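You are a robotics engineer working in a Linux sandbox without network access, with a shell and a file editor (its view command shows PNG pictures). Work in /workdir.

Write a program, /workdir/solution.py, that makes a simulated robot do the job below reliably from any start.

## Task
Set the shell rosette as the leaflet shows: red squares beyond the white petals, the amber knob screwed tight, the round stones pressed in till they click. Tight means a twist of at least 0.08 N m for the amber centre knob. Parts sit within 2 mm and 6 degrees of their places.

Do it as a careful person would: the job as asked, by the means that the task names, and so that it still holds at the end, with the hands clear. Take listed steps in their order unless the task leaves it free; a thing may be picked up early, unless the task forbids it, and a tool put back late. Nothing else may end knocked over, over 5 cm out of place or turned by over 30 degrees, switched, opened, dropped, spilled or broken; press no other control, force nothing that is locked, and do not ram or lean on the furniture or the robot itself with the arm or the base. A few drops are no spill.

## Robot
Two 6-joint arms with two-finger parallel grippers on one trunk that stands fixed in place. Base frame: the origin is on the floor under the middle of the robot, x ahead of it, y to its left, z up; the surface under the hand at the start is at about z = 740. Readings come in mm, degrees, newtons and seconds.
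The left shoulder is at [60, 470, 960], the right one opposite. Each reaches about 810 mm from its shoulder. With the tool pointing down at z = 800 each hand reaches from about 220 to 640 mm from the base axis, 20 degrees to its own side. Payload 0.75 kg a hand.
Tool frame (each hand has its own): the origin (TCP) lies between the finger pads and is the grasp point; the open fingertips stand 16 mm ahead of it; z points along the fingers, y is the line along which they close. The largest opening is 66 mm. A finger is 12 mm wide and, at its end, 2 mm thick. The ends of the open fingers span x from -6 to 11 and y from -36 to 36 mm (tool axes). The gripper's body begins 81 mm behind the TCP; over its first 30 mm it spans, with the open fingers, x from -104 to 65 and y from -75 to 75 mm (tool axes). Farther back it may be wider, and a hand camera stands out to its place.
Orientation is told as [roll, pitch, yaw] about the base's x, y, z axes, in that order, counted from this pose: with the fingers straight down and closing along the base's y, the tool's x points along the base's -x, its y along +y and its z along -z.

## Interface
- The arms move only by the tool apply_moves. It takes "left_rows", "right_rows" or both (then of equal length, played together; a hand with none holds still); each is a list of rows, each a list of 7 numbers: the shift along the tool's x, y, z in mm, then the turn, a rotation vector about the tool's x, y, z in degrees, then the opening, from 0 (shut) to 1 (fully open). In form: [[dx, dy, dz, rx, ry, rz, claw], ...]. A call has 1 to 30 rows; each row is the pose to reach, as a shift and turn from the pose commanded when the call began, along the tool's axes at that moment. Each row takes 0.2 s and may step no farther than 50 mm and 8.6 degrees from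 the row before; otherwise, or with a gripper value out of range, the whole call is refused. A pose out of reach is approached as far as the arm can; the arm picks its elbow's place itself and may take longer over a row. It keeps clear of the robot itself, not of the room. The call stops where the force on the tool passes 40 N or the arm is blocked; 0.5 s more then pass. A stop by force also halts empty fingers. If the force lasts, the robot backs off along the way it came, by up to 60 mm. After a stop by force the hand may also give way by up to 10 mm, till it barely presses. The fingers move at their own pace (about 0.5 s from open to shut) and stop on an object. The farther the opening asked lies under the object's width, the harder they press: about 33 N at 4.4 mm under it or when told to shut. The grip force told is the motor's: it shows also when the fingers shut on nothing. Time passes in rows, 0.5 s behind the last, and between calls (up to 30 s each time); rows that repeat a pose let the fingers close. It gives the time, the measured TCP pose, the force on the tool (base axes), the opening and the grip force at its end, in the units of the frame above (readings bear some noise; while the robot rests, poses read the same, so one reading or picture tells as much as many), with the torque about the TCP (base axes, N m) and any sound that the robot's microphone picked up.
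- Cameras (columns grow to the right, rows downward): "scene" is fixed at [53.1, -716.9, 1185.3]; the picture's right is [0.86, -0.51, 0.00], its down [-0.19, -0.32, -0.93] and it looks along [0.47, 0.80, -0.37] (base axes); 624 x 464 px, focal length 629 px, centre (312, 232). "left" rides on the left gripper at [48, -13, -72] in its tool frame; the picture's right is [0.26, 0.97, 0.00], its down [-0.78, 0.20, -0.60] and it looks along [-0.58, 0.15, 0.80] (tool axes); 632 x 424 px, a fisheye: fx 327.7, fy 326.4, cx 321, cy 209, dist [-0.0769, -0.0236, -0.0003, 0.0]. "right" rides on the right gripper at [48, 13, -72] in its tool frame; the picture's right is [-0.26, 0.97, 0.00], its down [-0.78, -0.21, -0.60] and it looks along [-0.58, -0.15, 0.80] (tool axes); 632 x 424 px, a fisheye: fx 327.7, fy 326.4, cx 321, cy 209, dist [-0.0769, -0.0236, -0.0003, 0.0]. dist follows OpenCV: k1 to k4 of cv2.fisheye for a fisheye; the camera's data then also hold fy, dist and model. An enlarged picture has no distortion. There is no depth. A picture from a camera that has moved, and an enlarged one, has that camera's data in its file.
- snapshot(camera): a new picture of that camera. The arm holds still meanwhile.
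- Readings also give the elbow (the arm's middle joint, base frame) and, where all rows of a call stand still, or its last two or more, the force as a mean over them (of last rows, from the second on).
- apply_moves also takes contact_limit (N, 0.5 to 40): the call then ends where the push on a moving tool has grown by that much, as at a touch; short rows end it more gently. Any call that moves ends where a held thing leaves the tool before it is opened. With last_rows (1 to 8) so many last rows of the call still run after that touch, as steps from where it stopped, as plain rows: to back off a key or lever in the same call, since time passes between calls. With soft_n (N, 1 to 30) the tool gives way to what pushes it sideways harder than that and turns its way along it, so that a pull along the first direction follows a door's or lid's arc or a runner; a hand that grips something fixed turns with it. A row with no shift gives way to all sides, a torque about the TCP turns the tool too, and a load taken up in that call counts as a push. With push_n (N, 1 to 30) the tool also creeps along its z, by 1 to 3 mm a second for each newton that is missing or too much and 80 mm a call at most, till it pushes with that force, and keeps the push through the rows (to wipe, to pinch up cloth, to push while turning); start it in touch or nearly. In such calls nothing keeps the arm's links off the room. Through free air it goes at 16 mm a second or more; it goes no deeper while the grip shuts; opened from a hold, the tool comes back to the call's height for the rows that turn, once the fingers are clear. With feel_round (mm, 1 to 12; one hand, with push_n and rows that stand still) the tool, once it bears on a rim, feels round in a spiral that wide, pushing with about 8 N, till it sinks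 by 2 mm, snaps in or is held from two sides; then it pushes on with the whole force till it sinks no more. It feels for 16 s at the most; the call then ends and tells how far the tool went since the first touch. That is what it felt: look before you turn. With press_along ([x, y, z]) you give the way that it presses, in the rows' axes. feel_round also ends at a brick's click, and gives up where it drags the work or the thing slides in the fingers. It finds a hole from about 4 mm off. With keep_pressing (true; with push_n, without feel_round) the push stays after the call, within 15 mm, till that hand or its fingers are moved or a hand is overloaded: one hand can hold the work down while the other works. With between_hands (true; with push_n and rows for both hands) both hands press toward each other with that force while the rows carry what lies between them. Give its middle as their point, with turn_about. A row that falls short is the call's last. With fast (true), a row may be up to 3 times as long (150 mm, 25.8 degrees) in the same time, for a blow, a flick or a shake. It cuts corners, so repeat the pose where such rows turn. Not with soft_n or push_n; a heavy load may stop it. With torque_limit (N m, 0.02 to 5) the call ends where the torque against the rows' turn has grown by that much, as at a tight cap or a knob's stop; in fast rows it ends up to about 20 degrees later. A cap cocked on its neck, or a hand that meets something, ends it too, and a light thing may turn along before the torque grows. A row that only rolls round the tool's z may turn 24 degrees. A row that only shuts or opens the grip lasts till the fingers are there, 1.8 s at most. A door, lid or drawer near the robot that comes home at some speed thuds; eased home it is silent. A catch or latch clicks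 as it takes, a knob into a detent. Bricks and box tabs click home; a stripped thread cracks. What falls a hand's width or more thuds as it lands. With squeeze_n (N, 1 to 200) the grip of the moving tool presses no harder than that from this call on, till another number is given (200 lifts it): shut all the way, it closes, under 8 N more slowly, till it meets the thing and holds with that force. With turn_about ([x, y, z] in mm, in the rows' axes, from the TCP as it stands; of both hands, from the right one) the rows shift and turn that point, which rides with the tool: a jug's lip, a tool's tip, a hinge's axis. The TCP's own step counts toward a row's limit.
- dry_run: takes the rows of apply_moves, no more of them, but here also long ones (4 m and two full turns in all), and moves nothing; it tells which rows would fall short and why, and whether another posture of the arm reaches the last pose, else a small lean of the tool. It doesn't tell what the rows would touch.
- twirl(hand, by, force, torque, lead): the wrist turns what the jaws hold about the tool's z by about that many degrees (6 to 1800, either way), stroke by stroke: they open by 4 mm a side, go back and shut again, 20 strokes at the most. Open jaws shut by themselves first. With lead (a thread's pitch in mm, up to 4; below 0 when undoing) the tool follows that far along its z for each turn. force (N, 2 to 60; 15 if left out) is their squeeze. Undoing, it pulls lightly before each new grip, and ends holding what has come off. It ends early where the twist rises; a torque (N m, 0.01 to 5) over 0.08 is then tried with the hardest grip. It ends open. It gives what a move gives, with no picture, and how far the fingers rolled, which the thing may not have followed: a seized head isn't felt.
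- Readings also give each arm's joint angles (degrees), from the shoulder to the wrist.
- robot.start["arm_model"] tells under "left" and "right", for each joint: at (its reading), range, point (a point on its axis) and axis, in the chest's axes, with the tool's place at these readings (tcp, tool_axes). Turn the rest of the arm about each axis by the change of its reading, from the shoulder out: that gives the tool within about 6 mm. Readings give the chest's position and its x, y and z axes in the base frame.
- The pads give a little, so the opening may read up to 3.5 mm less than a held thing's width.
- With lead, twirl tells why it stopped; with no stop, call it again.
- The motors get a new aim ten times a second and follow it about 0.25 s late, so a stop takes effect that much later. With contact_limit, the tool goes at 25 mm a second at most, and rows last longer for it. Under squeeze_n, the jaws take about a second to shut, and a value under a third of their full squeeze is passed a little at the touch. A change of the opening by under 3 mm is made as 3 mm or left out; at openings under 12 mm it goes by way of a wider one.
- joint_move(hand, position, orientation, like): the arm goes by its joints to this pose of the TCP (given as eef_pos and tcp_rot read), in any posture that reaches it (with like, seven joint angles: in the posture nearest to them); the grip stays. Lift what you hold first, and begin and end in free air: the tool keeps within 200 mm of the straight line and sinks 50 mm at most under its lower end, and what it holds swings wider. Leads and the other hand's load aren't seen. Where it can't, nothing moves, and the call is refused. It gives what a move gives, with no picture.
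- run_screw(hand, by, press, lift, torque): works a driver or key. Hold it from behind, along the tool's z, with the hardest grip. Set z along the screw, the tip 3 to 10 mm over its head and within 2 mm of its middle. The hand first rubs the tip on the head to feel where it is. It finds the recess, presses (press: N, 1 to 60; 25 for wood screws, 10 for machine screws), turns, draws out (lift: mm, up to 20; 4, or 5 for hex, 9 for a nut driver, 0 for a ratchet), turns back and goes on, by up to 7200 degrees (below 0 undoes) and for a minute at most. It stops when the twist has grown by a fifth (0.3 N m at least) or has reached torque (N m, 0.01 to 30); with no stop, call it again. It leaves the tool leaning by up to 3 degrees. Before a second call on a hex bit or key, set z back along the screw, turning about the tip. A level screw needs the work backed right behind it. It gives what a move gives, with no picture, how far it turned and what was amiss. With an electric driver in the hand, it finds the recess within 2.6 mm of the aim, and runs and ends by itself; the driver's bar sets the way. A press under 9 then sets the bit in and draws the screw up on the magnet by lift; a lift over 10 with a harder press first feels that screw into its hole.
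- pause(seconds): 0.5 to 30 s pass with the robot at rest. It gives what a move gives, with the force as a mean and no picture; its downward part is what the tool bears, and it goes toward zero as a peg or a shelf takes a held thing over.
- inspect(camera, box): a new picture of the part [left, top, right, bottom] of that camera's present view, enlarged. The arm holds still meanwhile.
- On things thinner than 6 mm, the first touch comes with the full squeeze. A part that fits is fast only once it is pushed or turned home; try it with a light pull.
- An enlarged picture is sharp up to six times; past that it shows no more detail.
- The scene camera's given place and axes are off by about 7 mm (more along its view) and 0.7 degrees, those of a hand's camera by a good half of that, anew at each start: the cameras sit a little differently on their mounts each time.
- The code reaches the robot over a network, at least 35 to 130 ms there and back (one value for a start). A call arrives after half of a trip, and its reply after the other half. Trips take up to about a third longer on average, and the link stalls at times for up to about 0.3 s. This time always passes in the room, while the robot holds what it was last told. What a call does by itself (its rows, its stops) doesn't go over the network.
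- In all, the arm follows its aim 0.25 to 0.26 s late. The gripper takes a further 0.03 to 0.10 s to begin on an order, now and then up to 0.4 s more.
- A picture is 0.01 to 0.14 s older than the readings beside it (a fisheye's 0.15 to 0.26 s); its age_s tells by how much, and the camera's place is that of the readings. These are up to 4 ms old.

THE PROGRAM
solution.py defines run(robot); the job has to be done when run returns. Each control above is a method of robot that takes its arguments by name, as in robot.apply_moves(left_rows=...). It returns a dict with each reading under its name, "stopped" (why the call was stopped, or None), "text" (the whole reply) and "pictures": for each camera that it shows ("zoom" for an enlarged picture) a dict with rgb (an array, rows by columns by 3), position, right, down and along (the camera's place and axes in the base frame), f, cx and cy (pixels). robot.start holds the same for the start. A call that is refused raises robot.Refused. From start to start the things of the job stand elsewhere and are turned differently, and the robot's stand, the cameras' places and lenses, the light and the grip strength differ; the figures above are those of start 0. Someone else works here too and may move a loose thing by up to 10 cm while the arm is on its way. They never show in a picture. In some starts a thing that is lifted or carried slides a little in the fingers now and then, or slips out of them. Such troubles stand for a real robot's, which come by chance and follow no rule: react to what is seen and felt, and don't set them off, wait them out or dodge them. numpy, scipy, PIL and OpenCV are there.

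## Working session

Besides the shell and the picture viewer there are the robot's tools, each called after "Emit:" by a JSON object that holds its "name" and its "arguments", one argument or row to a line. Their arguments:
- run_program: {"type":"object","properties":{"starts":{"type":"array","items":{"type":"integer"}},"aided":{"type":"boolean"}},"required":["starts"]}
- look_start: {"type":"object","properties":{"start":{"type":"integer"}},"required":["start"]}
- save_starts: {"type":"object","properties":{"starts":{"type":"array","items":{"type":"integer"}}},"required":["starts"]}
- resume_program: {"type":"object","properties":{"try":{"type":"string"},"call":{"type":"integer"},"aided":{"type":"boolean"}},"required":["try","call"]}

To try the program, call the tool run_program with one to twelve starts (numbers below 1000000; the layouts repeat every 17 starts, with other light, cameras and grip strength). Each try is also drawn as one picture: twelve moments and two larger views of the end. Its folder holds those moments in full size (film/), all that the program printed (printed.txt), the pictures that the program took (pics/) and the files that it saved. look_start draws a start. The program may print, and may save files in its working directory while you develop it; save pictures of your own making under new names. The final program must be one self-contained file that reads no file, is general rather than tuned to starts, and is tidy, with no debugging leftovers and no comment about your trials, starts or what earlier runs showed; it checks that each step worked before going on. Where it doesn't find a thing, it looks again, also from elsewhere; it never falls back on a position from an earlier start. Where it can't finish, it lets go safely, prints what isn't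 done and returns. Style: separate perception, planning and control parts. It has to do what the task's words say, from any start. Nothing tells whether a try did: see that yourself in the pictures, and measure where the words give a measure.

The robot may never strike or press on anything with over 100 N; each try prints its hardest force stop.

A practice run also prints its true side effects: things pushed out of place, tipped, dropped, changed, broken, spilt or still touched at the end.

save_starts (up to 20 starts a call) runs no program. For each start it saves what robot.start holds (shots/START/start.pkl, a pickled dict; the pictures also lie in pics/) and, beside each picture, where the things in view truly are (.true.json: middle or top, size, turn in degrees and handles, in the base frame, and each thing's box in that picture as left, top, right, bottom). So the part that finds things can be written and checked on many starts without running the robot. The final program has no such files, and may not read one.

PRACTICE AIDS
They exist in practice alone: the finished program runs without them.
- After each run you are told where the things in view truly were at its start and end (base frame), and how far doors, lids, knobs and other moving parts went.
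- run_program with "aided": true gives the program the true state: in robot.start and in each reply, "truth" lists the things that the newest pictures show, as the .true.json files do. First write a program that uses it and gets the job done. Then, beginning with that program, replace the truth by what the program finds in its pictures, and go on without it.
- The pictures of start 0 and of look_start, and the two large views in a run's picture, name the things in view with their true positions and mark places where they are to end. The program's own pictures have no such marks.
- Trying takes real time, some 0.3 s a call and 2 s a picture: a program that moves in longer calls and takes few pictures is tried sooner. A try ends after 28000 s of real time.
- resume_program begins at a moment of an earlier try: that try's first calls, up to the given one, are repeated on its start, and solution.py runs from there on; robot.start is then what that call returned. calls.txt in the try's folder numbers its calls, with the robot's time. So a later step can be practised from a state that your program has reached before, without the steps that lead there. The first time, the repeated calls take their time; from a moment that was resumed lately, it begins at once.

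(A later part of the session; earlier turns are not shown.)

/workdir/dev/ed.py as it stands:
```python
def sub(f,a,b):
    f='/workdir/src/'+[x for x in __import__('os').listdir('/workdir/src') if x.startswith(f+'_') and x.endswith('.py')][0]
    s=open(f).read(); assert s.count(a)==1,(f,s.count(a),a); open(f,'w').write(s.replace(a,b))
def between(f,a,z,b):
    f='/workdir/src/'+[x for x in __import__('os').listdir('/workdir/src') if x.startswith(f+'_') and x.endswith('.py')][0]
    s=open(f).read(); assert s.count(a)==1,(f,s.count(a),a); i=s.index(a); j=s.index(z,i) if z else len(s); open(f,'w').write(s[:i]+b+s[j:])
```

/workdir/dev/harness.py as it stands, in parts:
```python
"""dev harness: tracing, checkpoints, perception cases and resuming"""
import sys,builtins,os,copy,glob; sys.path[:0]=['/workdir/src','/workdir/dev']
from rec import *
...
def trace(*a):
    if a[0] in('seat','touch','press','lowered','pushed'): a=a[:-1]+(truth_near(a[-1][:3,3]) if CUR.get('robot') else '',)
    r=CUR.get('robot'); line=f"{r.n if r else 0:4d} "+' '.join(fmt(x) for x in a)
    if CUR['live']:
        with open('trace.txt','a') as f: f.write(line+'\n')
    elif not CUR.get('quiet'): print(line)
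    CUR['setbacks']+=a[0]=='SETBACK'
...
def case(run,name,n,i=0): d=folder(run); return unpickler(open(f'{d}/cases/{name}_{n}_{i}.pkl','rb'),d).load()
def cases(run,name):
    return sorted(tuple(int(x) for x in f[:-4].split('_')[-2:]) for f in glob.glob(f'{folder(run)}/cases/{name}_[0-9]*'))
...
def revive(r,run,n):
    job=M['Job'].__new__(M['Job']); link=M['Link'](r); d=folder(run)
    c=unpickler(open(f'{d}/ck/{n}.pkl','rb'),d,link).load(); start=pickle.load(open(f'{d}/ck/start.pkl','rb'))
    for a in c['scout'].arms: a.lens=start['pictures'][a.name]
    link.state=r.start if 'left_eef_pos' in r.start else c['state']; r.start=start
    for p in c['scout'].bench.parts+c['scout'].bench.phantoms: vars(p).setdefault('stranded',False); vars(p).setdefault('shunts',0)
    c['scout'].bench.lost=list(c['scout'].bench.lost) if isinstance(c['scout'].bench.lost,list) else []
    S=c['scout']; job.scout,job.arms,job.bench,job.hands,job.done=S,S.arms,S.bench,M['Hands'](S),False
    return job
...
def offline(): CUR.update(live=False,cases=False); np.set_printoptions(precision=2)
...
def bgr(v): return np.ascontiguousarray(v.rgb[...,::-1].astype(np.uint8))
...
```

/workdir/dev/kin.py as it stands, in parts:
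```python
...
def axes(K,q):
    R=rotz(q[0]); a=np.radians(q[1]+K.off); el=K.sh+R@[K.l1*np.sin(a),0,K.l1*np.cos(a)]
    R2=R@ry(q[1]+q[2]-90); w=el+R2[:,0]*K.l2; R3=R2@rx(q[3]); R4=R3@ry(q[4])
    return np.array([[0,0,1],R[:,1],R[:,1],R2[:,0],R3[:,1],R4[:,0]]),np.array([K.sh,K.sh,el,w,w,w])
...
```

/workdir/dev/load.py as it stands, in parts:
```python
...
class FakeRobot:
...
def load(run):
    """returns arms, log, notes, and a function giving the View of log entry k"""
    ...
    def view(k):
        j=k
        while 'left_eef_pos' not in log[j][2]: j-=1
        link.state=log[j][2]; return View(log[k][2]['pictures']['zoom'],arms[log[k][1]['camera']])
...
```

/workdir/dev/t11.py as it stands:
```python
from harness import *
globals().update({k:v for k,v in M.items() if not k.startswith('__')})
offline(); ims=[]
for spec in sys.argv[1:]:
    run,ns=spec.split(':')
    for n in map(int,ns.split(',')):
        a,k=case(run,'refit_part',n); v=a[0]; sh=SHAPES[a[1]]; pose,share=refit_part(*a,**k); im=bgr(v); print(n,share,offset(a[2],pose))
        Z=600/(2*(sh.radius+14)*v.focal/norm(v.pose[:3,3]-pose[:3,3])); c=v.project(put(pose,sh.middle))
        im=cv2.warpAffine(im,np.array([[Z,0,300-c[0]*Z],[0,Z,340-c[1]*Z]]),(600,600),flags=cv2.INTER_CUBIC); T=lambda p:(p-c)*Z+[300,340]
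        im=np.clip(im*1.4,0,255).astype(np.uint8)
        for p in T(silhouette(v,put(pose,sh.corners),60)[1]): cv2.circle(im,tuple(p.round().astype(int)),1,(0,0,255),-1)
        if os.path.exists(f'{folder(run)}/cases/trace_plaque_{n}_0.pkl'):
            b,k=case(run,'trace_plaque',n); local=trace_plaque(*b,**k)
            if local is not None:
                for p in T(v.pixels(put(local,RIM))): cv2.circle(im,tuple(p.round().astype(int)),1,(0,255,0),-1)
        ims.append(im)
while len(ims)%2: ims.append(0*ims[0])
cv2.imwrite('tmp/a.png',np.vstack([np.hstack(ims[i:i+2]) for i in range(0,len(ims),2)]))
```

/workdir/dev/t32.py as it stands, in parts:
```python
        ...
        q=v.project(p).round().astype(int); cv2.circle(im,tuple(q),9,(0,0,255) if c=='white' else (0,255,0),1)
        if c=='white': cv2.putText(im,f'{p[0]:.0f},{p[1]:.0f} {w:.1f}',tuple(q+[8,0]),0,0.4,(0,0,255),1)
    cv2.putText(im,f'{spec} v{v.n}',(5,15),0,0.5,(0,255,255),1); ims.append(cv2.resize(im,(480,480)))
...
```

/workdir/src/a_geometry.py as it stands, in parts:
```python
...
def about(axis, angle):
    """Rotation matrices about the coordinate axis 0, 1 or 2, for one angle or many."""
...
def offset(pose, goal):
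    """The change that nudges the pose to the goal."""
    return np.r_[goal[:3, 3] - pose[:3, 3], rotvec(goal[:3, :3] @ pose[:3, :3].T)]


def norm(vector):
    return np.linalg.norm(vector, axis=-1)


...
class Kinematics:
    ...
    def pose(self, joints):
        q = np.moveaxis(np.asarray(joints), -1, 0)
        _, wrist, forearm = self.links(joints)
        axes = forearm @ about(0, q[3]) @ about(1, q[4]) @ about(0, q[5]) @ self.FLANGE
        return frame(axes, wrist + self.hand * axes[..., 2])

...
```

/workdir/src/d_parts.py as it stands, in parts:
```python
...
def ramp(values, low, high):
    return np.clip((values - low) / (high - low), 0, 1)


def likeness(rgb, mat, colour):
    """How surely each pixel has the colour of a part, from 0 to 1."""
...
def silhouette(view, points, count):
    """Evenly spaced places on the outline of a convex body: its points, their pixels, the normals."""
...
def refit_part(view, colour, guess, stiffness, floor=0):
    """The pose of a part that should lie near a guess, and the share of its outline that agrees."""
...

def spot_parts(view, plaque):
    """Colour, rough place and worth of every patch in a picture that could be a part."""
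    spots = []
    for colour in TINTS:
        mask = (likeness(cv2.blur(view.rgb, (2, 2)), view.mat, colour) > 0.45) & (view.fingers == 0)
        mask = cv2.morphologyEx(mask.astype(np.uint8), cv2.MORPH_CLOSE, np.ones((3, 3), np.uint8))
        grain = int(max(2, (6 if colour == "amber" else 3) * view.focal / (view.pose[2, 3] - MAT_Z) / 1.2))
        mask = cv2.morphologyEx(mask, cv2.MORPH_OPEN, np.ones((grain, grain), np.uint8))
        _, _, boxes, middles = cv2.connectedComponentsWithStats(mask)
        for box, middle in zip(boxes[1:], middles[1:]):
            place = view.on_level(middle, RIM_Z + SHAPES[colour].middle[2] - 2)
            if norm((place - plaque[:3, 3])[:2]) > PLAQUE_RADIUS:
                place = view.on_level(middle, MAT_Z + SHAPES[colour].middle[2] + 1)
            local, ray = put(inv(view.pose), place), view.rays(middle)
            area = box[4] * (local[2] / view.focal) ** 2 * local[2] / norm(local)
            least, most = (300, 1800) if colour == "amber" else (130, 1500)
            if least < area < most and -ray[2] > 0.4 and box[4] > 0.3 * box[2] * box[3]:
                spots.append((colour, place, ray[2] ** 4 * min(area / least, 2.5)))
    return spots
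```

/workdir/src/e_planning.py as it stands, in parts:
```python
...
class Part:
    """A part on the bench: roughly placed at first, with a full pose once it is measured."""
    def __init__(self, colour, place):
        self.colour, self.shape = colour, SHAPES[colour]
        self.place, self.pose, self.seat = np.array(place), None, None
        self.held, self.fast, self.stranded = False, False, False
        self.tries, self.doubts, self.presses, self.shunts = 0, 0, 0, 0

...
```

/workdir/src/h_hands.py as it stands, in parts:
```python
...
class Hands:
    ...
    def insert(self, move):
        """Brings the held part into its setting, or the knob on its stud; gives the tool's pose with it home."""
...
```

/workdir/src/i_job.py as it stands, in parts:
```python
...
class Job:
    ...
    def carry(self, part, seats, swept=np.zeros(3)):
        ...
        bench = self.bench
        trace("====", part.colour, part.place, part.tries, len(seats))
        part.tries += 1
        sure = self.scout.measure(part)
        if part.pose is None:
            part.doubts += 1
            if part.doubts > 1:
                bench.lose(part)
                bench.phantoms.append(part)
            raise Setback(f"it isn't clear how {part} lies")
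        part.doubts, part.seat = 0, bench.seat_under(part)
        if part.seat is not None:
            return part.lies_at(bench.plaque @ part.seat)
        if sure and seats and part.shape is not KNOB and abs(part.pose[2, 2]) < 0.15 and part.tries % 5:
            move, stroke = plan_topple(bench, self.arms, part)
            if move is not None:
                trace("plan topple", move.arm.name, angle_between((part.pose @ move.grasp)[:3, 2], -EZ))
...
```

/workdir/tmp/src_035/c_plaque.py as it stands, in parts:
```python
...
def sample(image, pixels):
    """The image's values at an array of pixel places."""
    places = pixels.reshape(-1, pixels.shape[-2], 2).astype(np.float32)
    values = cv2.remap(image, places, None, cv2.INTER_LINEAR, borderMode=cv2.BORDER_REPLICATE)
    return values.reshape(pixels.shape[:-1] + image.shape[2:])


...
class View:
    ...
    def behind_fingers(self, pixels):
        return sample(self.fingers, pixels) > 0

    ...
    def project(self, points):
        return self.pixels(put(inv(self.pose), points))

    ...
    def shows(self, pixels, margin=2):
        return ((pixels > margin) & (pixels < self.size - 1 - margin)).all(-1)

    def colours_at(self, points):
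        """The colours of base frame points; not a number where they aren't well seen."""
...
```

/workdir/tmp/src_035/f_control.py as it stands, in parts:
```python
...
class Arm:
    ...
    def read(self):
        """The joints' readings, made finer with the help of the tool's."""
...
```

View /workdir/tmp/a.png

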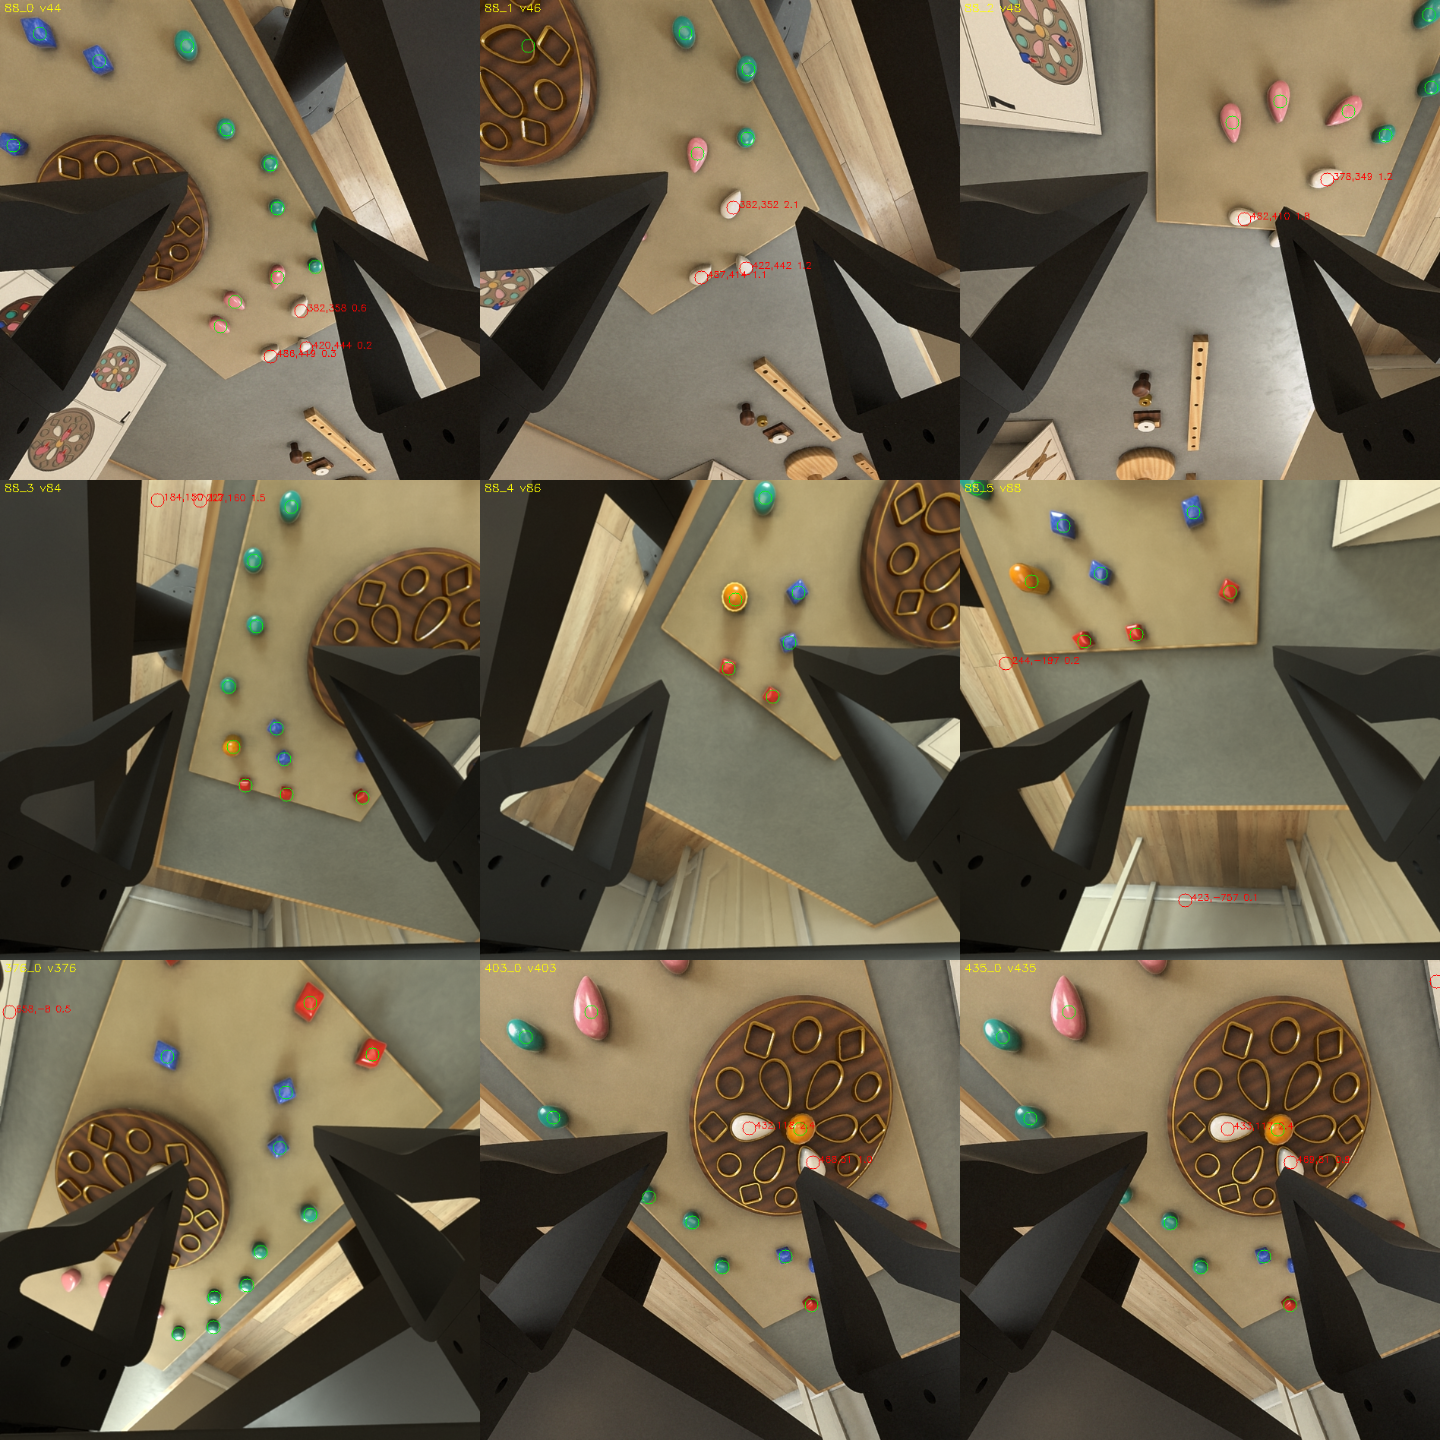

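```bash
cd /workdir && python3 - <<'E'
import pickle
L=pickle.load(open('runs/038_start62/log.pkl','rb'))[0]
for n in (333,334,335,336): print(n,L[n][0],L[n][2].get('stopped'),L[n][2].get('left_eef_pos'),L[n][2].get('left_ft_force'),L[n][2]['text'][:300].replace('\n',' | '))
E
cat > dev/t33.py <<'E'
"""features of true and false spots"""
from harness import *
from multiprocessing import Pool
globals().update({k:v for k,v in M.items() if not k.startswith('__')})
offline(); cv2.setNumThreads(1)
def one(d):
    run=d[5:]; L=pickle.load(open(d+'/log.pkl','rb'))[0]; out=[]
    for n,i in cases(run,'spot_parts'):
        (v,plaque),_=case(run,'spot_parts',n,i); T=[t for t in L[v.n][2].get('truth') or []]
        for c,p,w in spot_parts(v,plaque):
            if c!='white': continue
            true=any(c in t['name'] and norm(np.array(t['centre'][:2])-p[:2])<24 for t in T)
            a=about(2,np.arange(0,360,15))[...,0]
            core=np.nanmedian(np.log(v.colours_at(p+4*a)+10),0)
            F=[]
            for r in (24,30):
                ring=np.log(v.colours_at(p+r*a)+10); drop=(core-ring).mean(1)
                F+=[np.nanpercentile(drop,25) if np.isfinite(drop).any() else 0,np.nanmedian(drop) if np.isfinite(drop).any() else 0,np.isfinite(drop).mean()]
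            out.append((run,n,i,true,p,w,F,min(v.project(p).min(),(v.size-v.project(p)).min())))
    return out
if __name__=='__main__':
    with Pool(2) as p: R=sum(p.map(one,sorted(glob.glob('runs/029_*')+glob.glob('runs/036_*')+glob.glob('runs/038_*'))),[])
    pickle.dump(R,open('tmp/spots.pkl','wb'))
    for t in (True,False):
        F=np.array([r[6] for r in R if r[3]==t]); print(t,len(F)); print(np.nanpercentile(F,[1,5,10,25,50,75,90,95,99],axis=0))
E
timeout 560 python3 dev/t33.py 2>&1 | grep -v Warn
```

```text
333 apply_moves None [196.6, 74.6, 870.9] [7.1, -12.6, -1.7] time: 751.5 | left_eef_pos: [196.6, 74.6, 870.9] | left_tcp_rot: [-31.8, -5.3, -115.3] | left_ft_force: [7.1, -12.6, -1.7] | left_moment: [0.2, 0.03, -0.07] | left_finger_gap: 66.0 | left_grasp_force: 0.1 | left_joint angles: [60.8, 34.6, 0.0, 81.7, 21.7, 88.2, -61.5] | left_elbow: [167.0, 278.7, 1173.0] | right_eef_
334 apply_moves None [189.8, 96.8, 795.7] [1.3, -2.3, 2.9] time: 754.5 | left_eef_pos: [189.8, 96.8, 795.7] | left_tcp_rot: [2.5, -29.1, 176.3] | left_ft_force: [1.3, -2.3, 2.9] | left_moment: [0.19, 0.1, -0.11] | left_finger_gap: 66.0 | left_grasp_force: 0.0 | left_joint angles: [58.5, 33.9, 0.0, 99.4, 27.7, 65.1, -140.5] | left_elbow: [173.0, 285.1, 1176.1] | left hand out
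335 apply_moves None [189.2, 94.7, 846.3] [1.6, -1.3, 3.4] time: 757.4 | left_eef_pos: [189.2, 94.7, 846.3] | left_tcp_rot: [2.4, -29.1, 175.8] | left_ft_force: [1.6, -1.3, 3.4] | left_moment: [0.18, 0.09, -0.08] | left_finger_gap: 66.0 | left_grasp_force: 0.0 | left_joint angles: [58.8, 28.2, 0.0, 97.6, 26.2, 71.9, -137.0] | left_elbow: [161.2, 304.1, 1196.0] | left hand ou
336 apply_moves None [190.4, 95.2, 845.7] [0.2, -2.0, 4.0] time: 762.2 | left_eef_pos: [190.4, 95.2, 845.7] | left_tcp_rot: [2.6, -29.4, 175.9] | left_ft_force: [0.2, -2.0, 4.0] | left_moment: [0.2, 0.09, -0.12] | left_finger_gap: 66.0 | left_grasp_force: 0.1 | left_joint angles: [58.5, 28.3, 0.0, 97.7, 26.5, 72.0, -137.4] | left_elbow: [162.0, 304.1, 1195.8] | right_eef_pos
  core=np.nanmedian(np.log(v.colours_at(p+4*a)+10),0)
  core=np.nanmedian(np.log(v.colours_at(p+4*a)+10),0)
True 506
[[0.   0.   0.   0.   0.   0.  ]
 [0.36 0.4  0.54 0.36 0.39 0.54]
 [0.4  0.46 0.65 0.4  0.43 0.62]
 [0.46 0.51 0.96 0.44 0.48 0.88]
 [0.53 0.59 1.   0.51 0.55 1.  ]
 [1.02 1.08 1.   1.03 1.14 1.  ]
 [1.12 1.21 1.   1.14 1.26 1.  ]
 [1.18 1.26 1.   1.19 1.31 1.  ]
 [1.26 1.34 1.   1.26 1.34 1.  ]]
False 152
[[-0.04 -0.    0.   -0.03  0.    0.  ]
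 [-0.02  0.    0.   -0.    0.    0.  ]
 [ 0.    0.    0.    0.    0.    0.  ]
 [ 0.    0.02  0.46  0.    0.05  0.38]
 [ 0.05  0.1   0.67  0.07  0.17  0.62]
 [ 0.34  0.47  1.    0.46  0.51  1.  ]
 [ 0.5   0.59  1.    0.54  0.59  1.  ]
 [ 0.59  0.65  1.    0.58  0.66  1.  ]
 [ 0.76  0.98  1.    0.63  1.27  1.  ]]
```

```bash
cd /workdir && sed -n 1,80p src/c_plaque.py
```

```text
from b_models import *
# ======================================================================================
# Perception: pictures, the plaque, and the calibration of the arms against it
# ======================================================================================


def sample(image, pixels):
    """The image's values at an array of pixel places."""
    places = pixels.reshape(-1, pixels.shape[-2], 2).astype(np.float32)
    values = cv2.remap(image, places, None, cv2.INTER_LINEAR, borderMode=cv2.BORDER_REPLICATE)
    return values.reshape(pixels.shape[:-1] + image.shape[2:])


def tint(rgb, mat):
    """Red and blue against green, and brightness, all as logarithms relative to the mat's colour."""
    level = np.log((rgb + 10) / (mat + 10))
    return level[..., 0] - level[..., 1], level[..., 2] - level[..., 1], level[..., 1]


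def camera_pose(picture):
    """The pose that the robot's readings give a picture's camera."""
    left, _, right = np.linalg.svd(np.array([picture[key] for key in ("right", "down", "along")]).T)
    return frame(left @ right, picture["position"])


class View:
    """An undistorted picture from a hand camera, with the arm's readings at that moment."""

    def __init__(self, picture, arm):
        self.rgb = picture["rgb"].astype(np.float32)
        self.focal, self.centre = picture["f"], np.array([picture["cx"], picture["cy"]])
        self.size = np.array(self.rgb.shape[1::-1])
        self.arm, self.gap, self.read = arm, arm.gap(), arm.read()
        self.refresh()

    def refresh(self):
        """Takes over what is now known of the arm: its errors, and the mat's colour in its camera."""
        arm = self.arm
        self.tool = arm.pose_at(self.read + arm.errors[:6])
        self.pose = self.tool @ arm.eye
        self.fingers = self.mask(put(inv(arm.eye), (piece + EY * self.gap / 2) * [1, side, 1])
                                 for side in (-1, 1) for piece in FINGER_PIECES)
        self.mat = arm.mat
        if self.mat is not None:
            colours = self.rgb[::8, ::8].reshape(-1, 3)
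            red, blue, light = tint(colours, self.mat)
            plain = (np.hypot(red, blue) < 0.06) & (np.abs(light) < 0.5)
            if plain.mean() > 0.1:
                self.mat = np.median(colours[plain], 0)

    def mask(self, bodies):
        """What convex bodies, given by their corners in the camera's frame, cover of the picture."""
        mask = np.zeros(self.rgb.shape[:2], np.uint8)
        for corners in bodies:
            cv2.fillConvexPoly(mask, cv2.convexHull(np.clip(self.pixels(corners), -2e4, 2e4).astype(np.int32)), 255)
        return mask

    def behind_fingers(self, pixels):
        return sample(self.fingers, pixels) > 0

    def pixels(self, local):
        """Pixel places of points given in the camera's frame."""
        return self.centre + self.focal * local[..., :2] / np.maximum(local[..., 2:], 1e-3)

    def project(self, points):
        return self.pixels(put(inv(self.pose), points))

    def rays(self, pixels):
        local = np.concatenate([(pixels - self.centre) / self.focal, np.ones_like(pixels[..., :1])], -1)
        return unit(local @ self.pose[:3, :3].T)

    def on_level(self, pixels, height):
        """Where the pixels' rays meet a level plane."""
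        rays = self.rays(pixels)
        return self.pose[:3, 3] + rays * (height - self.pose[2, 3]) / np.minimum(rays[..., 2:], -1e-3)

    def shows(self, pixels, margin=2):
        return ((pixels > margin) & (pixels < self.size - 1 - margin)).all(-1)

    def colours_at(self, points):
```

```bash
cd /workdir && cat > dev/t34.py <<'E'
from harness import *
globals().update({k:v for k,v in M.items() if not k.startswith('__')})
offline(); R=pickle.load(open('tmp/spots.pkl','rb')); ims=[]
sel=[r for r in R if not r[3] and r[6][0]>0.2]+[r for r in R if r[3] and not r[6][0]>0.3]
print(len(sel))
for run,n,i,true,p,w,F,edge in sel[:80]:
    (v,_),_=case(run,'spot_parts',n,i); c=v.project(p); Z=140/(90*v.focal/put(inv(v.pose),p)[2])
    im=cv2.warpAffine(bgr(v),np.array([[Z,0,70-c[0]*Z],[0,Z,70-c[1]*Z]]),(140,140))
    cv2.putText(im,f'{"T" if true else "F"} {F[0]:.2f} {F[2]:.1f} w{w:.1f}',(2,12),0,0.4,(0,0,255),1); cv2.putText(im,f'{p[0]:.0f},{p[1]:.0f}',(2,135),0,0.4,(0,0,255),1); ims.append(im)
while len(ims)%10: ims.append(0*ims[0])
cv2.imwrite('tmp/a.png',np.vstack([np.hstack(ims[i:i+10]) for i in range(0,len(ims),10)]))
E
python3 dev/t34.py
```

```text
60
```

View /workdir/tmp/a.png

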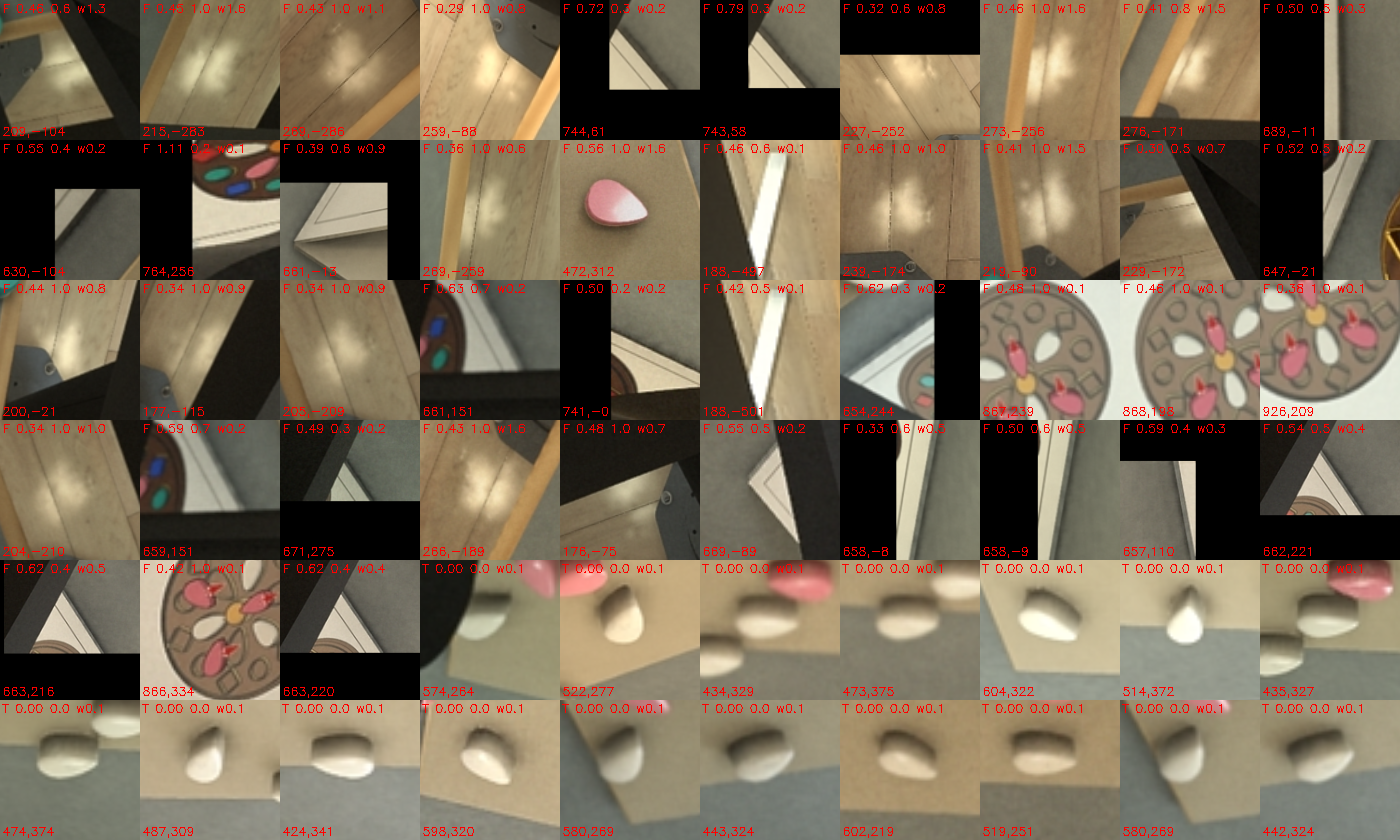

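```bash
cd /workdir && cat > dev/t35.py <<'E'
from harness import *
from multiprocessing import Pool
globals().update({k:v for k,v in M.items() if not k.startswith('__')})
offline(); cv2.setNumThreads(1)
def crispness(view,place):
    lines=view.project(place+about(2,np.arange(0,360,15))[:,None,:,0]*np.linspace(0,27,28)[:,None])
    light=np.log(sample(view.rgb,lines).mean(-1)+10); drop=light[:,:-3]-light[:,3:]
    free=(view.shows(lines)&~view.behind_fingers(lines))
    seen=np.cumprod(free,1)[:,3:]>0
    d=np.where(seen,drop,0).max(1)
    return [np.percentile(d,q) for q in (15,25,35,50)]
def one(r):
    run,n,i,true,p,w,F,edge=r; (v,_),_=case(run,'spot_parts',n,i); return crispness(v,p)
if __name__=='__main__':
    R=pickle.load(open('tmp/spots.pkl','rb'))
    with Pool(2) as p: C=np.array(p.map(one,R,8))
    T=np.array([r[3] for r in R]); W=np.array([r[5] for r in R]); X=np.array([r[4][0] for r in R])
    for name,m in (('true',T&(W>0.3)),('floor',~T&(W>0.3)&(X<300)),('other',~T&(W>0.15)&(X>=300)&(X<760))):
        print(name,m.sum()); print(np.percentile(C[m],[1,5,10,25,50,75,90,95,100],axis=0).T)
E
timeout 560 python3 dev/t35.py 2>&1 | grep -v Warn
```

```text
true 466
[[0.   0.04 0.24 0.4  0.59 0.83 0.9  0.95 1.18]
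 [0.01 0.17 0.31 0.46 0.64 0.88 0.96 1.01 1.22]
 [0.05 0.26 0.35 0.49 0.66 0.94 1.03 1.06 1.29]
 [0.27 0.37 0.42 0.54 0.72 1.01 1.1  1.15 1.46]]
floor 57
[[0.01 0.02 0.02 0.03 0.04 0.11 0.15 0.16 0.2 ]
 [0.01 0.03 0.03 0.05 0.06 0.14 0.17 0.18 0.22]
 [0.03 0.04 0.05 0.06 0.07 0.15 0.19 0.2  0.42]
 [0.05 0.06 0.06 0.09 0.14 0.18 0.22 0.24 0.7 ]]
other 44
[[0.   0.   0.   0.01 0.01 0.02 0.04 0.21 0.45]
 [0.   0.   0.   0.01 0.02 0.04 0.14 0.26 0.59]
 [0.   0.01 0.01 0.02 0.05 0.19 0.27 0.31 0.67]
 [0.01 0.02 0.02 0.04 0.22 0.35 0.49 0.59 0.7 ]]
```

```bash
cd /workdir && cat > /tmp/e.py <<'E'
import sys; sys.path.insert(0,'/workdir/dev')
from ed import *
sub('d','''def spot_parts(view, plaque):''','''def stands_out(view, place):
    """From 0 to 1: whether a bright patch ends sharply on most sides, unlike glare or a corner of paper."""
    lines = view.project(place + about(2, np.arange(0, 360, 15))[:, None, :, 0] * np.arange(28)[:, None])
    light = np.log(sample(view.rgb, lines).mean(-1) + 10)
    seen = np.cumprod(view.shows(lines) & ~view.behind_fingers(lines), 1)[:, 3:]
    return ramp(np.percentile(((light[:, :-3] - light[:, 3:]) * seen).max(1), 35), 0.17, 0.35)


def spot_parts(view, plaque):''')
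sub('d','''                spots.append((colour, place, ray[2] ** 4 * min(area / least, 2.5)))
    return spots''','''                worth = ray[2] ** 4 * min(area / least, 2.5) * (stands_out(view, place) if colour == "white" else 1)
                spots += [(colour, place, worth)] * int(worth > 0.03)
    return spots''')
sub('e','''        self.place, self.pose, self.seat = np.array(place), None, None
''','''        self.place, self.first_place, self.pose, self.seat = np.array(place), np.array(place), None, None
''')
sub('i','bench.phantoms.append(part)','bench.phantoms.append(Part(part.colour, part.first_place))')
E
python3 /tmp/e.py; sed -i "s/vars(p).setdefault('shunts',0)/vars(p).setdefault('shunts',0); vars(p).setdefault('first_place',p.place)/" dev/harness.py; for r in 58 60 59; do grep -B14 -A3 SETBACK runs/038_start$r/trace.txt | grep -v -E " (settled|plaque) " | cut -c1-130 | grep -E -B7 "go home|close as|can't be set|slipped"; echo ======; done; python3 - <<'E'
import glob,re
n=ok=0
for f in sorted(glob.glob('runs/038_*/trace.txt')):
    L=open(f).read().split('\n')
    for i,l in enumerate(L):
        if 'plan topple' in l:
            col=[x for x in L[:i] if '====' in x][-1].split()[2]
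            pre=[x for x in L[:i] if ' measure ' in x][-1]
            nxt=[x for x in L[i+1:] if f' measure {col}' in x][:1]
            print(f.split('/')[1],col,pre.strip()[12:70],'|',nxt[0].strip()[12:100] if nxt else '')
E
```

```text
 591 press 10 [-0.3 0.0 0.6] 14.90 TRUE z 778 tilt 6
 592 press 16 [-0.3 0.2 0.4] 20.20 TRUE z 778 tilt 6
 593 press 21 [-0.4 0.3 0.3] 22.20 TRUE z 778 tilt 6
 597 touch [0.7 -0.8 1.3] 2.90 TRUE z 779 tilt 1
 598 press 10 [0.2 -0.2 0.4] 14.00 TRUE z 778 tilt 7
 599 press 16 [0.0 -0.1 0.3] 18.80 TRUE z 778 tilt 7
 600 press 21 [0.1 0.0 0.1] 23.60 TRUE z 778 tilt 7
 602 SETBACK the teal round stone doesn't go home
--
 860 ==== blue [415.9 -204.9 757.2] 1 1
 862 measure blue 1 0.93 0.28 [415.7 -204.5 750.5] [0.0 -0.0 1.0] 0.00
 862 plan right True tilt 30.00 30.00
 864 pick refit [0.0 -0.4 0.3 -0.0 -0.0 -0.0] 0.95
 868 shut 17.00 17.90 [0.7 0.6 -1.0]
 872 in hand [0.8 0.3 -1.8 0.0 1.1 -0.0] 0.63
 872 as held [56.4 58.4 52.1 -24.6 50.7 -124.6] [0.8] 0.04 -4.38
 872 SETBACK the blue square can't be set as it is held
======
  92 station [-40.0 40.0 0.0]
  92 ==== pink [468.6 181.3 757.1] 1 0
  94 measure pink 1 0.56 0.07 [525.4 181.0 758.6] [0.3 -0.8 -0.6] 34.49
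  96 measure pink 2 0.95 0.34 [523.8 180.1 750.5] [-0.0 0.0 1.0] 0.01
  96 plan left False tilt 0.00 0.00
  98 pick refit [-0.2 -0.2 -0.2 -0.0 0.0 -0.0] 0.96
 101 shut 20.60 31.00 [-0.2 -0.1 0.0]
 101 SETBACK the fingers didn't close as they should
--
 599 shut 19.60 20.90 [0.8 0.1 -1.1]
 603 in hand [2.4 0.2 -2.4 -0.0 4.3 -0.0] 0.60
 603 as held [55.7 55.2 54.6 -14.5 63.2 -113.9] [0.5] -0.21 -3.31
 607 lowered [1.3 -0.3 4.1] 8.10 TRUE z 779 tilt 5
 608 pushed [1.2 -0.2 4.2] 11.30 TRUE z 779 tilt 5
 610 in hand [2.3 0.3 -2.3 0.0 3.9 -0.0] 0.78
 610 as held [54.7 56.7 51.4 -10.4 66.5 -116.3] [0.6] -0.21 -5.61
 610 SETBACK the teal round stone can't be set as it is held
--
 863 ==== blue [310.3 -126.3 756.6] 1 1
 865 measure blue 1 0.95 0.14 [310.4 -127.6 750.4] [0.0 0.0 1.0] 0.01
 865 plan right True tilt 19.99 20.00
 867 pick refit [-0.2 0.3 0.4 -0.0 0.0 -0.1] 0.82
 870 shut 17.00 17.90 [-0.0 1.0 -0.5]
 874 in hand [2.4 0.8 -2.6 0.0 8.6 0.0] 0.66
 874 as held [53.0 69.4 25.2 7.8 77.2 135.5] [inf] 0.07 -1.48
 874 SETBACK the blue square can't be set as it is held
======
 358 topple to [1.2 0.7 1.4]
 359 ==== white [558.5 350.8 760.3] 3 1
 361 measure white 1 0.96 0.28 [561.9 355.3 749.8] [0.0 0.0 1.0] 0.05
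 361 plan left True tilt 10.05 10.00
 363 pick refit [-0.5 -0.2 -0.5 0.0 -0.0 0.0] 0.95
 368 shut 20.50 22.70 [1.2 0.1 0.9]
 369 !! None stopped in row 7 (left hand): the held thing left the tool; the commanded pose is now the 
 369 SETBACK the white petal slipped from the fingers
======
038_start43 white white 1 0.95 0.57 [430.3 299.6 761.9] [0.1 1.0 0.0] 0.03 | white 1 0.95 0.41 [420.5 293.7 761.2] [0.1 1.0 -0.0] 0.00
038_start43 white white 1 0.95 0.41 [420.5 293.7 761.2] [0.1 1.0 -0.0] 0.00 | white 1 0.97 0.21 [406.1 287.2 750.1] [-0.0 -0.0 1.0] 0.00
038_start51 teal teal 1 0.94 0.67 [333.6 -60.0 760.6] [1.0 0.0 -0.0] 0.00 | teal 1 0.94 0.31 [343.8 -70.9 749.4] [0.0 0.0 1.0] 0.00
038_start57 teal teal 1 0.89 0.92 [313.1 53.1 761.3] [1.0 0.0 -0.0] 0.00 | teal 1 0.83 0.24 [263.5 64.8 756.8] [0.0 0.0 -1.0] 0.01
038_start59 white white 1 0.95 0.52 [552.6 342.1 761.0] [0.1 -1.0 -0.0] 0.01 | white 1 0.96 0.28 [561.9 355.3 749.8] [0.0 0.0 1.0] 0.05
038_start60 white white 1 0.95 0.26 [382.0 290.3 760.9] [0.1 1.0 -0.0] 0.01 | white 1 0.97 0.31 [370.0 281.0 750.3] [-0.0 0.0 1.0] 0.00
```

```bash
cd /workdir && python3 dev/t11.py 038_start60:603,874 038_start58:872 036_start43:848
```

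```text
603 0.5967152364674982 [ 1.42 -0.39  3.05 -0.39 -4.3  -0.03]
874 0.6603707213943726 [0.58 1.41 3.26 8.57 0.98 0.03]
872 0.6329433407801827 [-0.11 -0.37  2.01  0.26 -1.08  0.03]
848 0.7140345954091699 [ 0.55  0.08  2.92  1.22 -5.98 -0.02]
```

View /workdir/tmp/a.png

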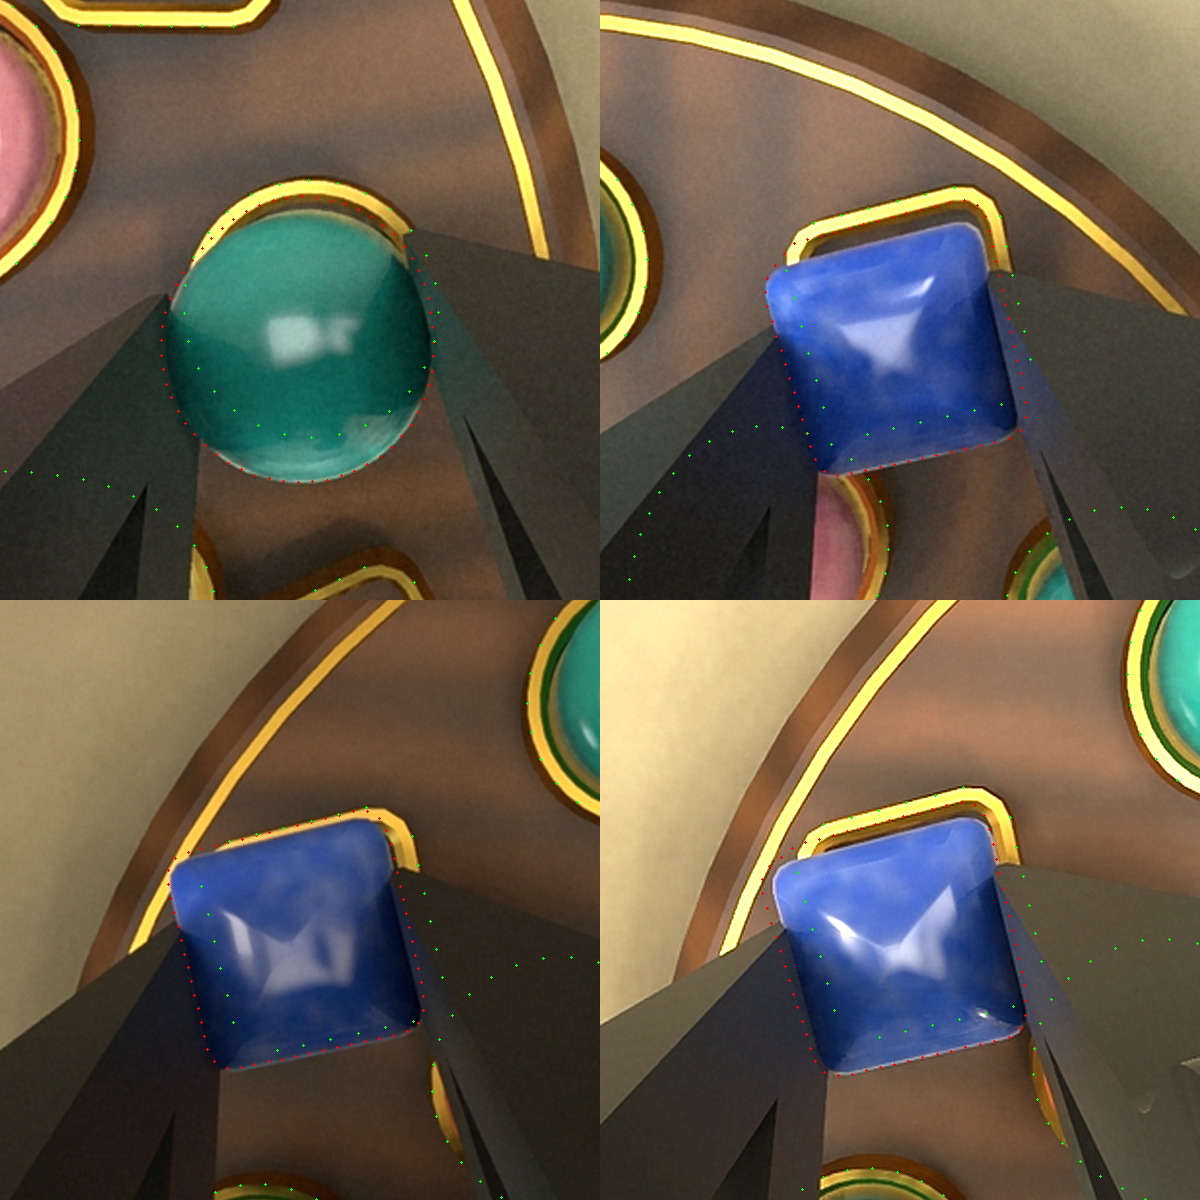

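```bash
cd /workdir && cat > dev/t36.py <<'E'
"""in-hand fits with other outline odds"""
from harness import *
from multiprocessing import Pool
globals().update({k:v for k,v in M.items() if not k.startswith('__')})
offline(); cv2.setNumThreads(1)
old=d_parts.outline_odds
def make(slack,cap):
    def odds(colours, mat, colour, pitch, blur, rimmed):
        own=likeness(colours, SHADE*mat if colour!='white' else mat, colour)
        beyond = np.cumsum(likeness(colours, mat, colour)[:, ::-1], 1)[:, ::-1] * pitch
        last = np.cumsum(own[:, ::-1], 1)[:, ::-1] * pitch
        within = np.cumsum((1-own) * (last < 0.15), 1) * pitch * (last[:,:1]>0.15)
        return np.exp(-(np.maximum(beyond - blur, 0) + np.clip(within - blur - slack, 0, cap)) / 0.8)
    return odds
V={'old':(old,0),'rimmed':(old,700),'a':(make(0.3,0.6),0),'b':(make(0.3,1.0),0),'c':(make(0.5,1.0),0)}
def one(job):
    run,n,i=job; a,k=case(run,'refit_part',n,i); v,colour,guess,stiff=a[:4]
    if len(a)>4 or colour=='amber': return None
    out=[]; axes=np.kron(np.eye(2),v.tool[:3,:3])
    for f,floor in V.values():
        d_parts.outline_odds=f; pose,share=refit_part(v,colour,guess,stiff,floor); out.append(np.r_[axes.T@offset(guess,pose),share])
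    return run,n,colour,np.array(out)
if __name__=='__main__':
    jobs=[(d[5:],n,i) for d in sorted(glob.glob('runs/038_*')+glob.glob('runs/036_start4*')) for n,i in cases(d[5:],'refit_part')]
    with Pool(2) as p: R=[r for r in p.map(one,jobs,8) if r]
    pickle.dump(R,open('tmp/inhand.pkl','wb'))
    for c in ('white','pink','teal','red','blue'):
        A=np.array([r[3] for r in R if r[2]==c]); print(c,len(A))
        for k,name in enumerate(V): print(f'  {name:7s} share {A[:,k,6].mean():.3f} low {(A[:,k,6]<0.75).sum():3d} far {(norm(A[:,k,:3])>2).sum():3d} pitched {(abs(A[:,k,4])>3).sum():3d} mean',A[:,k,[0,2,4]].mean(0),'sd',A[:,k,[0,2,4]].std(0))
E
timeout 570 python3 dev/t36.py
```

```text
white 68
  old     share 0.880 low   5 far   1 pitched   4 mean [-0.18 -0.1   0.17] sd [0.62 0.57 1.3 ]
  rimmed  share 0.884 low   5 far   1 pitched   4 mean [-0.18 -0.1   0.16] sd [0.62 0.57 1.29]
  a       share 0.873 low   5 far   1 pitched   3 mean [-0.21 -0.05  0.16] sd [0.61 0.57 1.25]
  b       share 0.872 low   5 far   1 pitched   3 mean [-0.22 -0.04  0.15] sd [0.61 0.56 1.26]
  c       share 0.872 low   6 far   1 pitched   3 mean [-0.23 -0.04  0.17] sd [0.6  0.58 1.29]
pink 75
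  old     share 0.866 low   5 far   0 pitched   0 mean [-0.22  0.09  0.32] sd [0.6  0.73 0.67]
  rimmed  share 0.877 low   2 far   0 pitched   0 mean [-0.23  0.11  0.31] sd [0.59 0.73 0.68]
  a       share 0.869 low   6 far   2 pitched   0 mean [-0.28  0.19  0.38] sd [0.6  0.75 0.73]
  b       share 0.861 low   7 far   2 pitched   0 mean [-0.28  0.19  0.4 ] sd [0.6  0.75 0.75]
  c       share 0.862 low   8 far   1 pitched   0 mean [-0.26  0.15  0.4 ] sd [0.59 0.76 0.68]
teal 127
  old     share 0.851 low  14 far   6 pitched   5 mean [-0.02 -0.41  0.17] sd [0.69 0.82 1.17]
  rimmed  share 0.856 low  12 far   4 pitched   2 mean [-0.03 -0.39  0.2 ] sd [0.67 0.79 1.02]
  a       share 0.811 low  24 far   2 pitched   2 mean [-0.25  0.   -0.3 ] sd [0.64 0.74 0.96]
  b       share 0.803 low  28 far   2 pitched   2 mean [-0.26  0.01 -0.32] sd [0.64 0.75 0.98]
  c       share 0.834 low  17 far   2 pitched   2 mean [-0.16 -0.18 -0.09] sd [0.65 0.76 0.98]
red 53
  old     share 0.864 low   4 far   0 pitched   0 mean [ 0.03 -0.32  0.23] sd [0.56 0.63 0.52]
  rimmed  share 0.844 low   8 far   0 pitched   0 mean [ 0.02 -0.3   0.26] sd [0.57 0.64 0.58]
  a       share 0.794 low  17 far   0 pitched   0 mean [-0.05 -0.16  0.21] sd [0.55 0.55 0.59]
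  b       share 0.792 low  18 far   0 pitched   0 mean [-0.05 -0.16  0.21] sd [0.55 0.55 0.59]
  c       share 0.832 low  11 far   0 pitched   0 mean [ 0.   -0.27  0.27] sd [0.56 0.61 0.49]
blue 83
  old     share 0.875 low   8 far   9 pitched   7 mean [-0.01 -0.36 -0.1 ] sd [0.91 0.94 1.98]
  rimmed  share 0.882 low   6 far   6 pitched   5 mean [-0.06 -0.32 -0.27] sd [0.85 0.87 1.59]
  a       share 0.849 low  12 far   6 pitched   4 mean [-0.28 -0.08 -0.61] sd [0.79 0.85 1.48]
  b       share 0.847 low  12 far   6 pitched   5 mean [-0.3  -0.06 -0.65] sd [0.79 0.85 1.5 ]
  c       share 0.859 low  10 far   6 pitched   6 mean [-0.23 -0.15 -0.62] sd [0.79 0.85 1.47]
```

```bash
cd /workdir && cat > dev/t37.py <<'E'
from harness import *
globals().update({k:v for k,v in M.items() if not k.startswith('__')})
offline(); R=pickle.load(open('tmp/inhand.pkl','rb')); ims=[]
sel=[r for r in R if norm(r[3][1,:3])>2 or abs(r[3][1,4])>3]
for run,n,c,A in sel[:16]:
    print(run,n,c,A[1],A[4])
    a,k=case(run,'refit_part',n); v=a[0]; sh=SHAPES[c]; pose,share=refit_part(*a,700); im=bgr(v)
    Z=350/(2*(sh.radius+4)*v.focal/norm(v.pose[:3,3]-pose[:3,3])); m=v.project(put(pose,sh.middle))
    im=cv2.warpAffine(im,np.array([[Z,0,175-m[0]*Z],[0,Z,175-m[1]*Z]]),(350,350),flags=cv2.INTER_CUBIC); T=lambda p:(p-m)*Z+175
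    im=np.clip(im*1.3,0,255).astype(np.uint8)
    for P,col in((pose,(0,0,255)),(a[2],(0,255,0))):
        for p in T(silhouette(v,put(P,sh.corners),50)[1]): cv2.circle(im,tuple(p.round().astype(int)),1,col,-1)
    cv2.putText(im,f'{run[4:]}:{n}',(3,14),0,0.5,(255,255,255),1); ims.append(im)
while len(ims)%4: ims.append(0*ims[0])
cv2.imwrite('tmp/a.png',np.vstack([np.hstack(ims[i:i+4]) for i in range(0,len(ims),4)]))
E
python3 dev/t37.py
```

```text
036_start41 1032 blue [ 1.2   0.21 -1.18 -0.    3.49  0.02  0.71] [ 0.25  0.07 -0.63 -0.01  0.23  0.03  0.72]
036_start43 639 teal [ 2.02  0.07 -0.25  0.01  1.21 -0.    0.86] [ 1.99  0.08 -0.2   0.01  1.1  -0.01  0.85]
036_start43 852 blue [-1.64  0.13  2.34  0.01 -1.58  0.03  0.88] [-1.64  0.13  2.34  0.01 -1.59  0.03  0.88]
036_start43 871 blue [-0.09  0.06 -1.06 -0.01 -3.21  0.02  0.86] [-0.1   0.05 -1.04 -0.01 -3.25  0.02  0.82]
036_start43 1418 white [ 0.34 -0.03 -0.05  0.02 -6.35 -0.24  0.28] [ 0.33 -0.03 -0.04  0.02 -6.35 -0.24  0.28]
036_start43 1474 white [-0.32 -0.25 -0.02 -0.05  3.31  0.24  0.63] [-0.4  -0.24  0.09 -0.05  3.48  0.22  0.64]
036_start46 471 white [ 0.83  0.21 -0.96  0.02  3.16  0.2   0.79] [ 0.77  0.21 -0.86  0.02  2.99  0.19  0.77]
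036_start49 825 blue [ 2.74  0.17 -2.57 -0.01  5.79  0.01  0.72] [-0.01  0.01 -0.17  0.   -0.47  0.    0.89]
036_start49 830 blue [-3.09 -0.01  2.86  0.01 -6.29  0.01  0.93] [-3.09 -0.01  2.86  0.01 -6.3   0.01  0.93]
038_start56 278 white [ 0.46  0.07 -1.14  0.01 -3.58 -0.09  0.36] [ 0.46  0.07 -1.14  0.01 -3.58 -0.09  0.36]
038_start57 583 teal [-0.2   0.    3.18  0.    1.59  0.01  0.83] [-0.2   0.    3.18  0.    1.59  0.01  0.83]
038_start58 813 blue [-2.01  0.15 -1.57  0.   -0.38  0.01  0.94] [-2.02  0.15 -1.56  0.   -0.41  0.01  0.94]
038_start58 843 blue [ 1.57 -0.06 -1.5  -0.   -1.96 -0.05  0.83] [ 1.57 -0.06 -1.47 -0.   -1.9  -0.05  0.83]
038_start59 298 white [-2.68 -0.   -0.43  0.01  0.26 -0.04  0.9 ] [-2.67 -0.   -0.44  0.01  0.23 -0.04  0.88]
038_start60 610 teal [ 2.33  0.33 -2.35 -0.    3.92 -0.    0.78] [-1.35 -0.25  0.96  0.   -3.91 -0.    0.85]
038_start60 615 teal [-4.02 -0.49  3.93 -0.01 -7.85 -0.    0.75] [-4.   -0.52  4.   -0.01 -7.44 -0.01  0.76]
```

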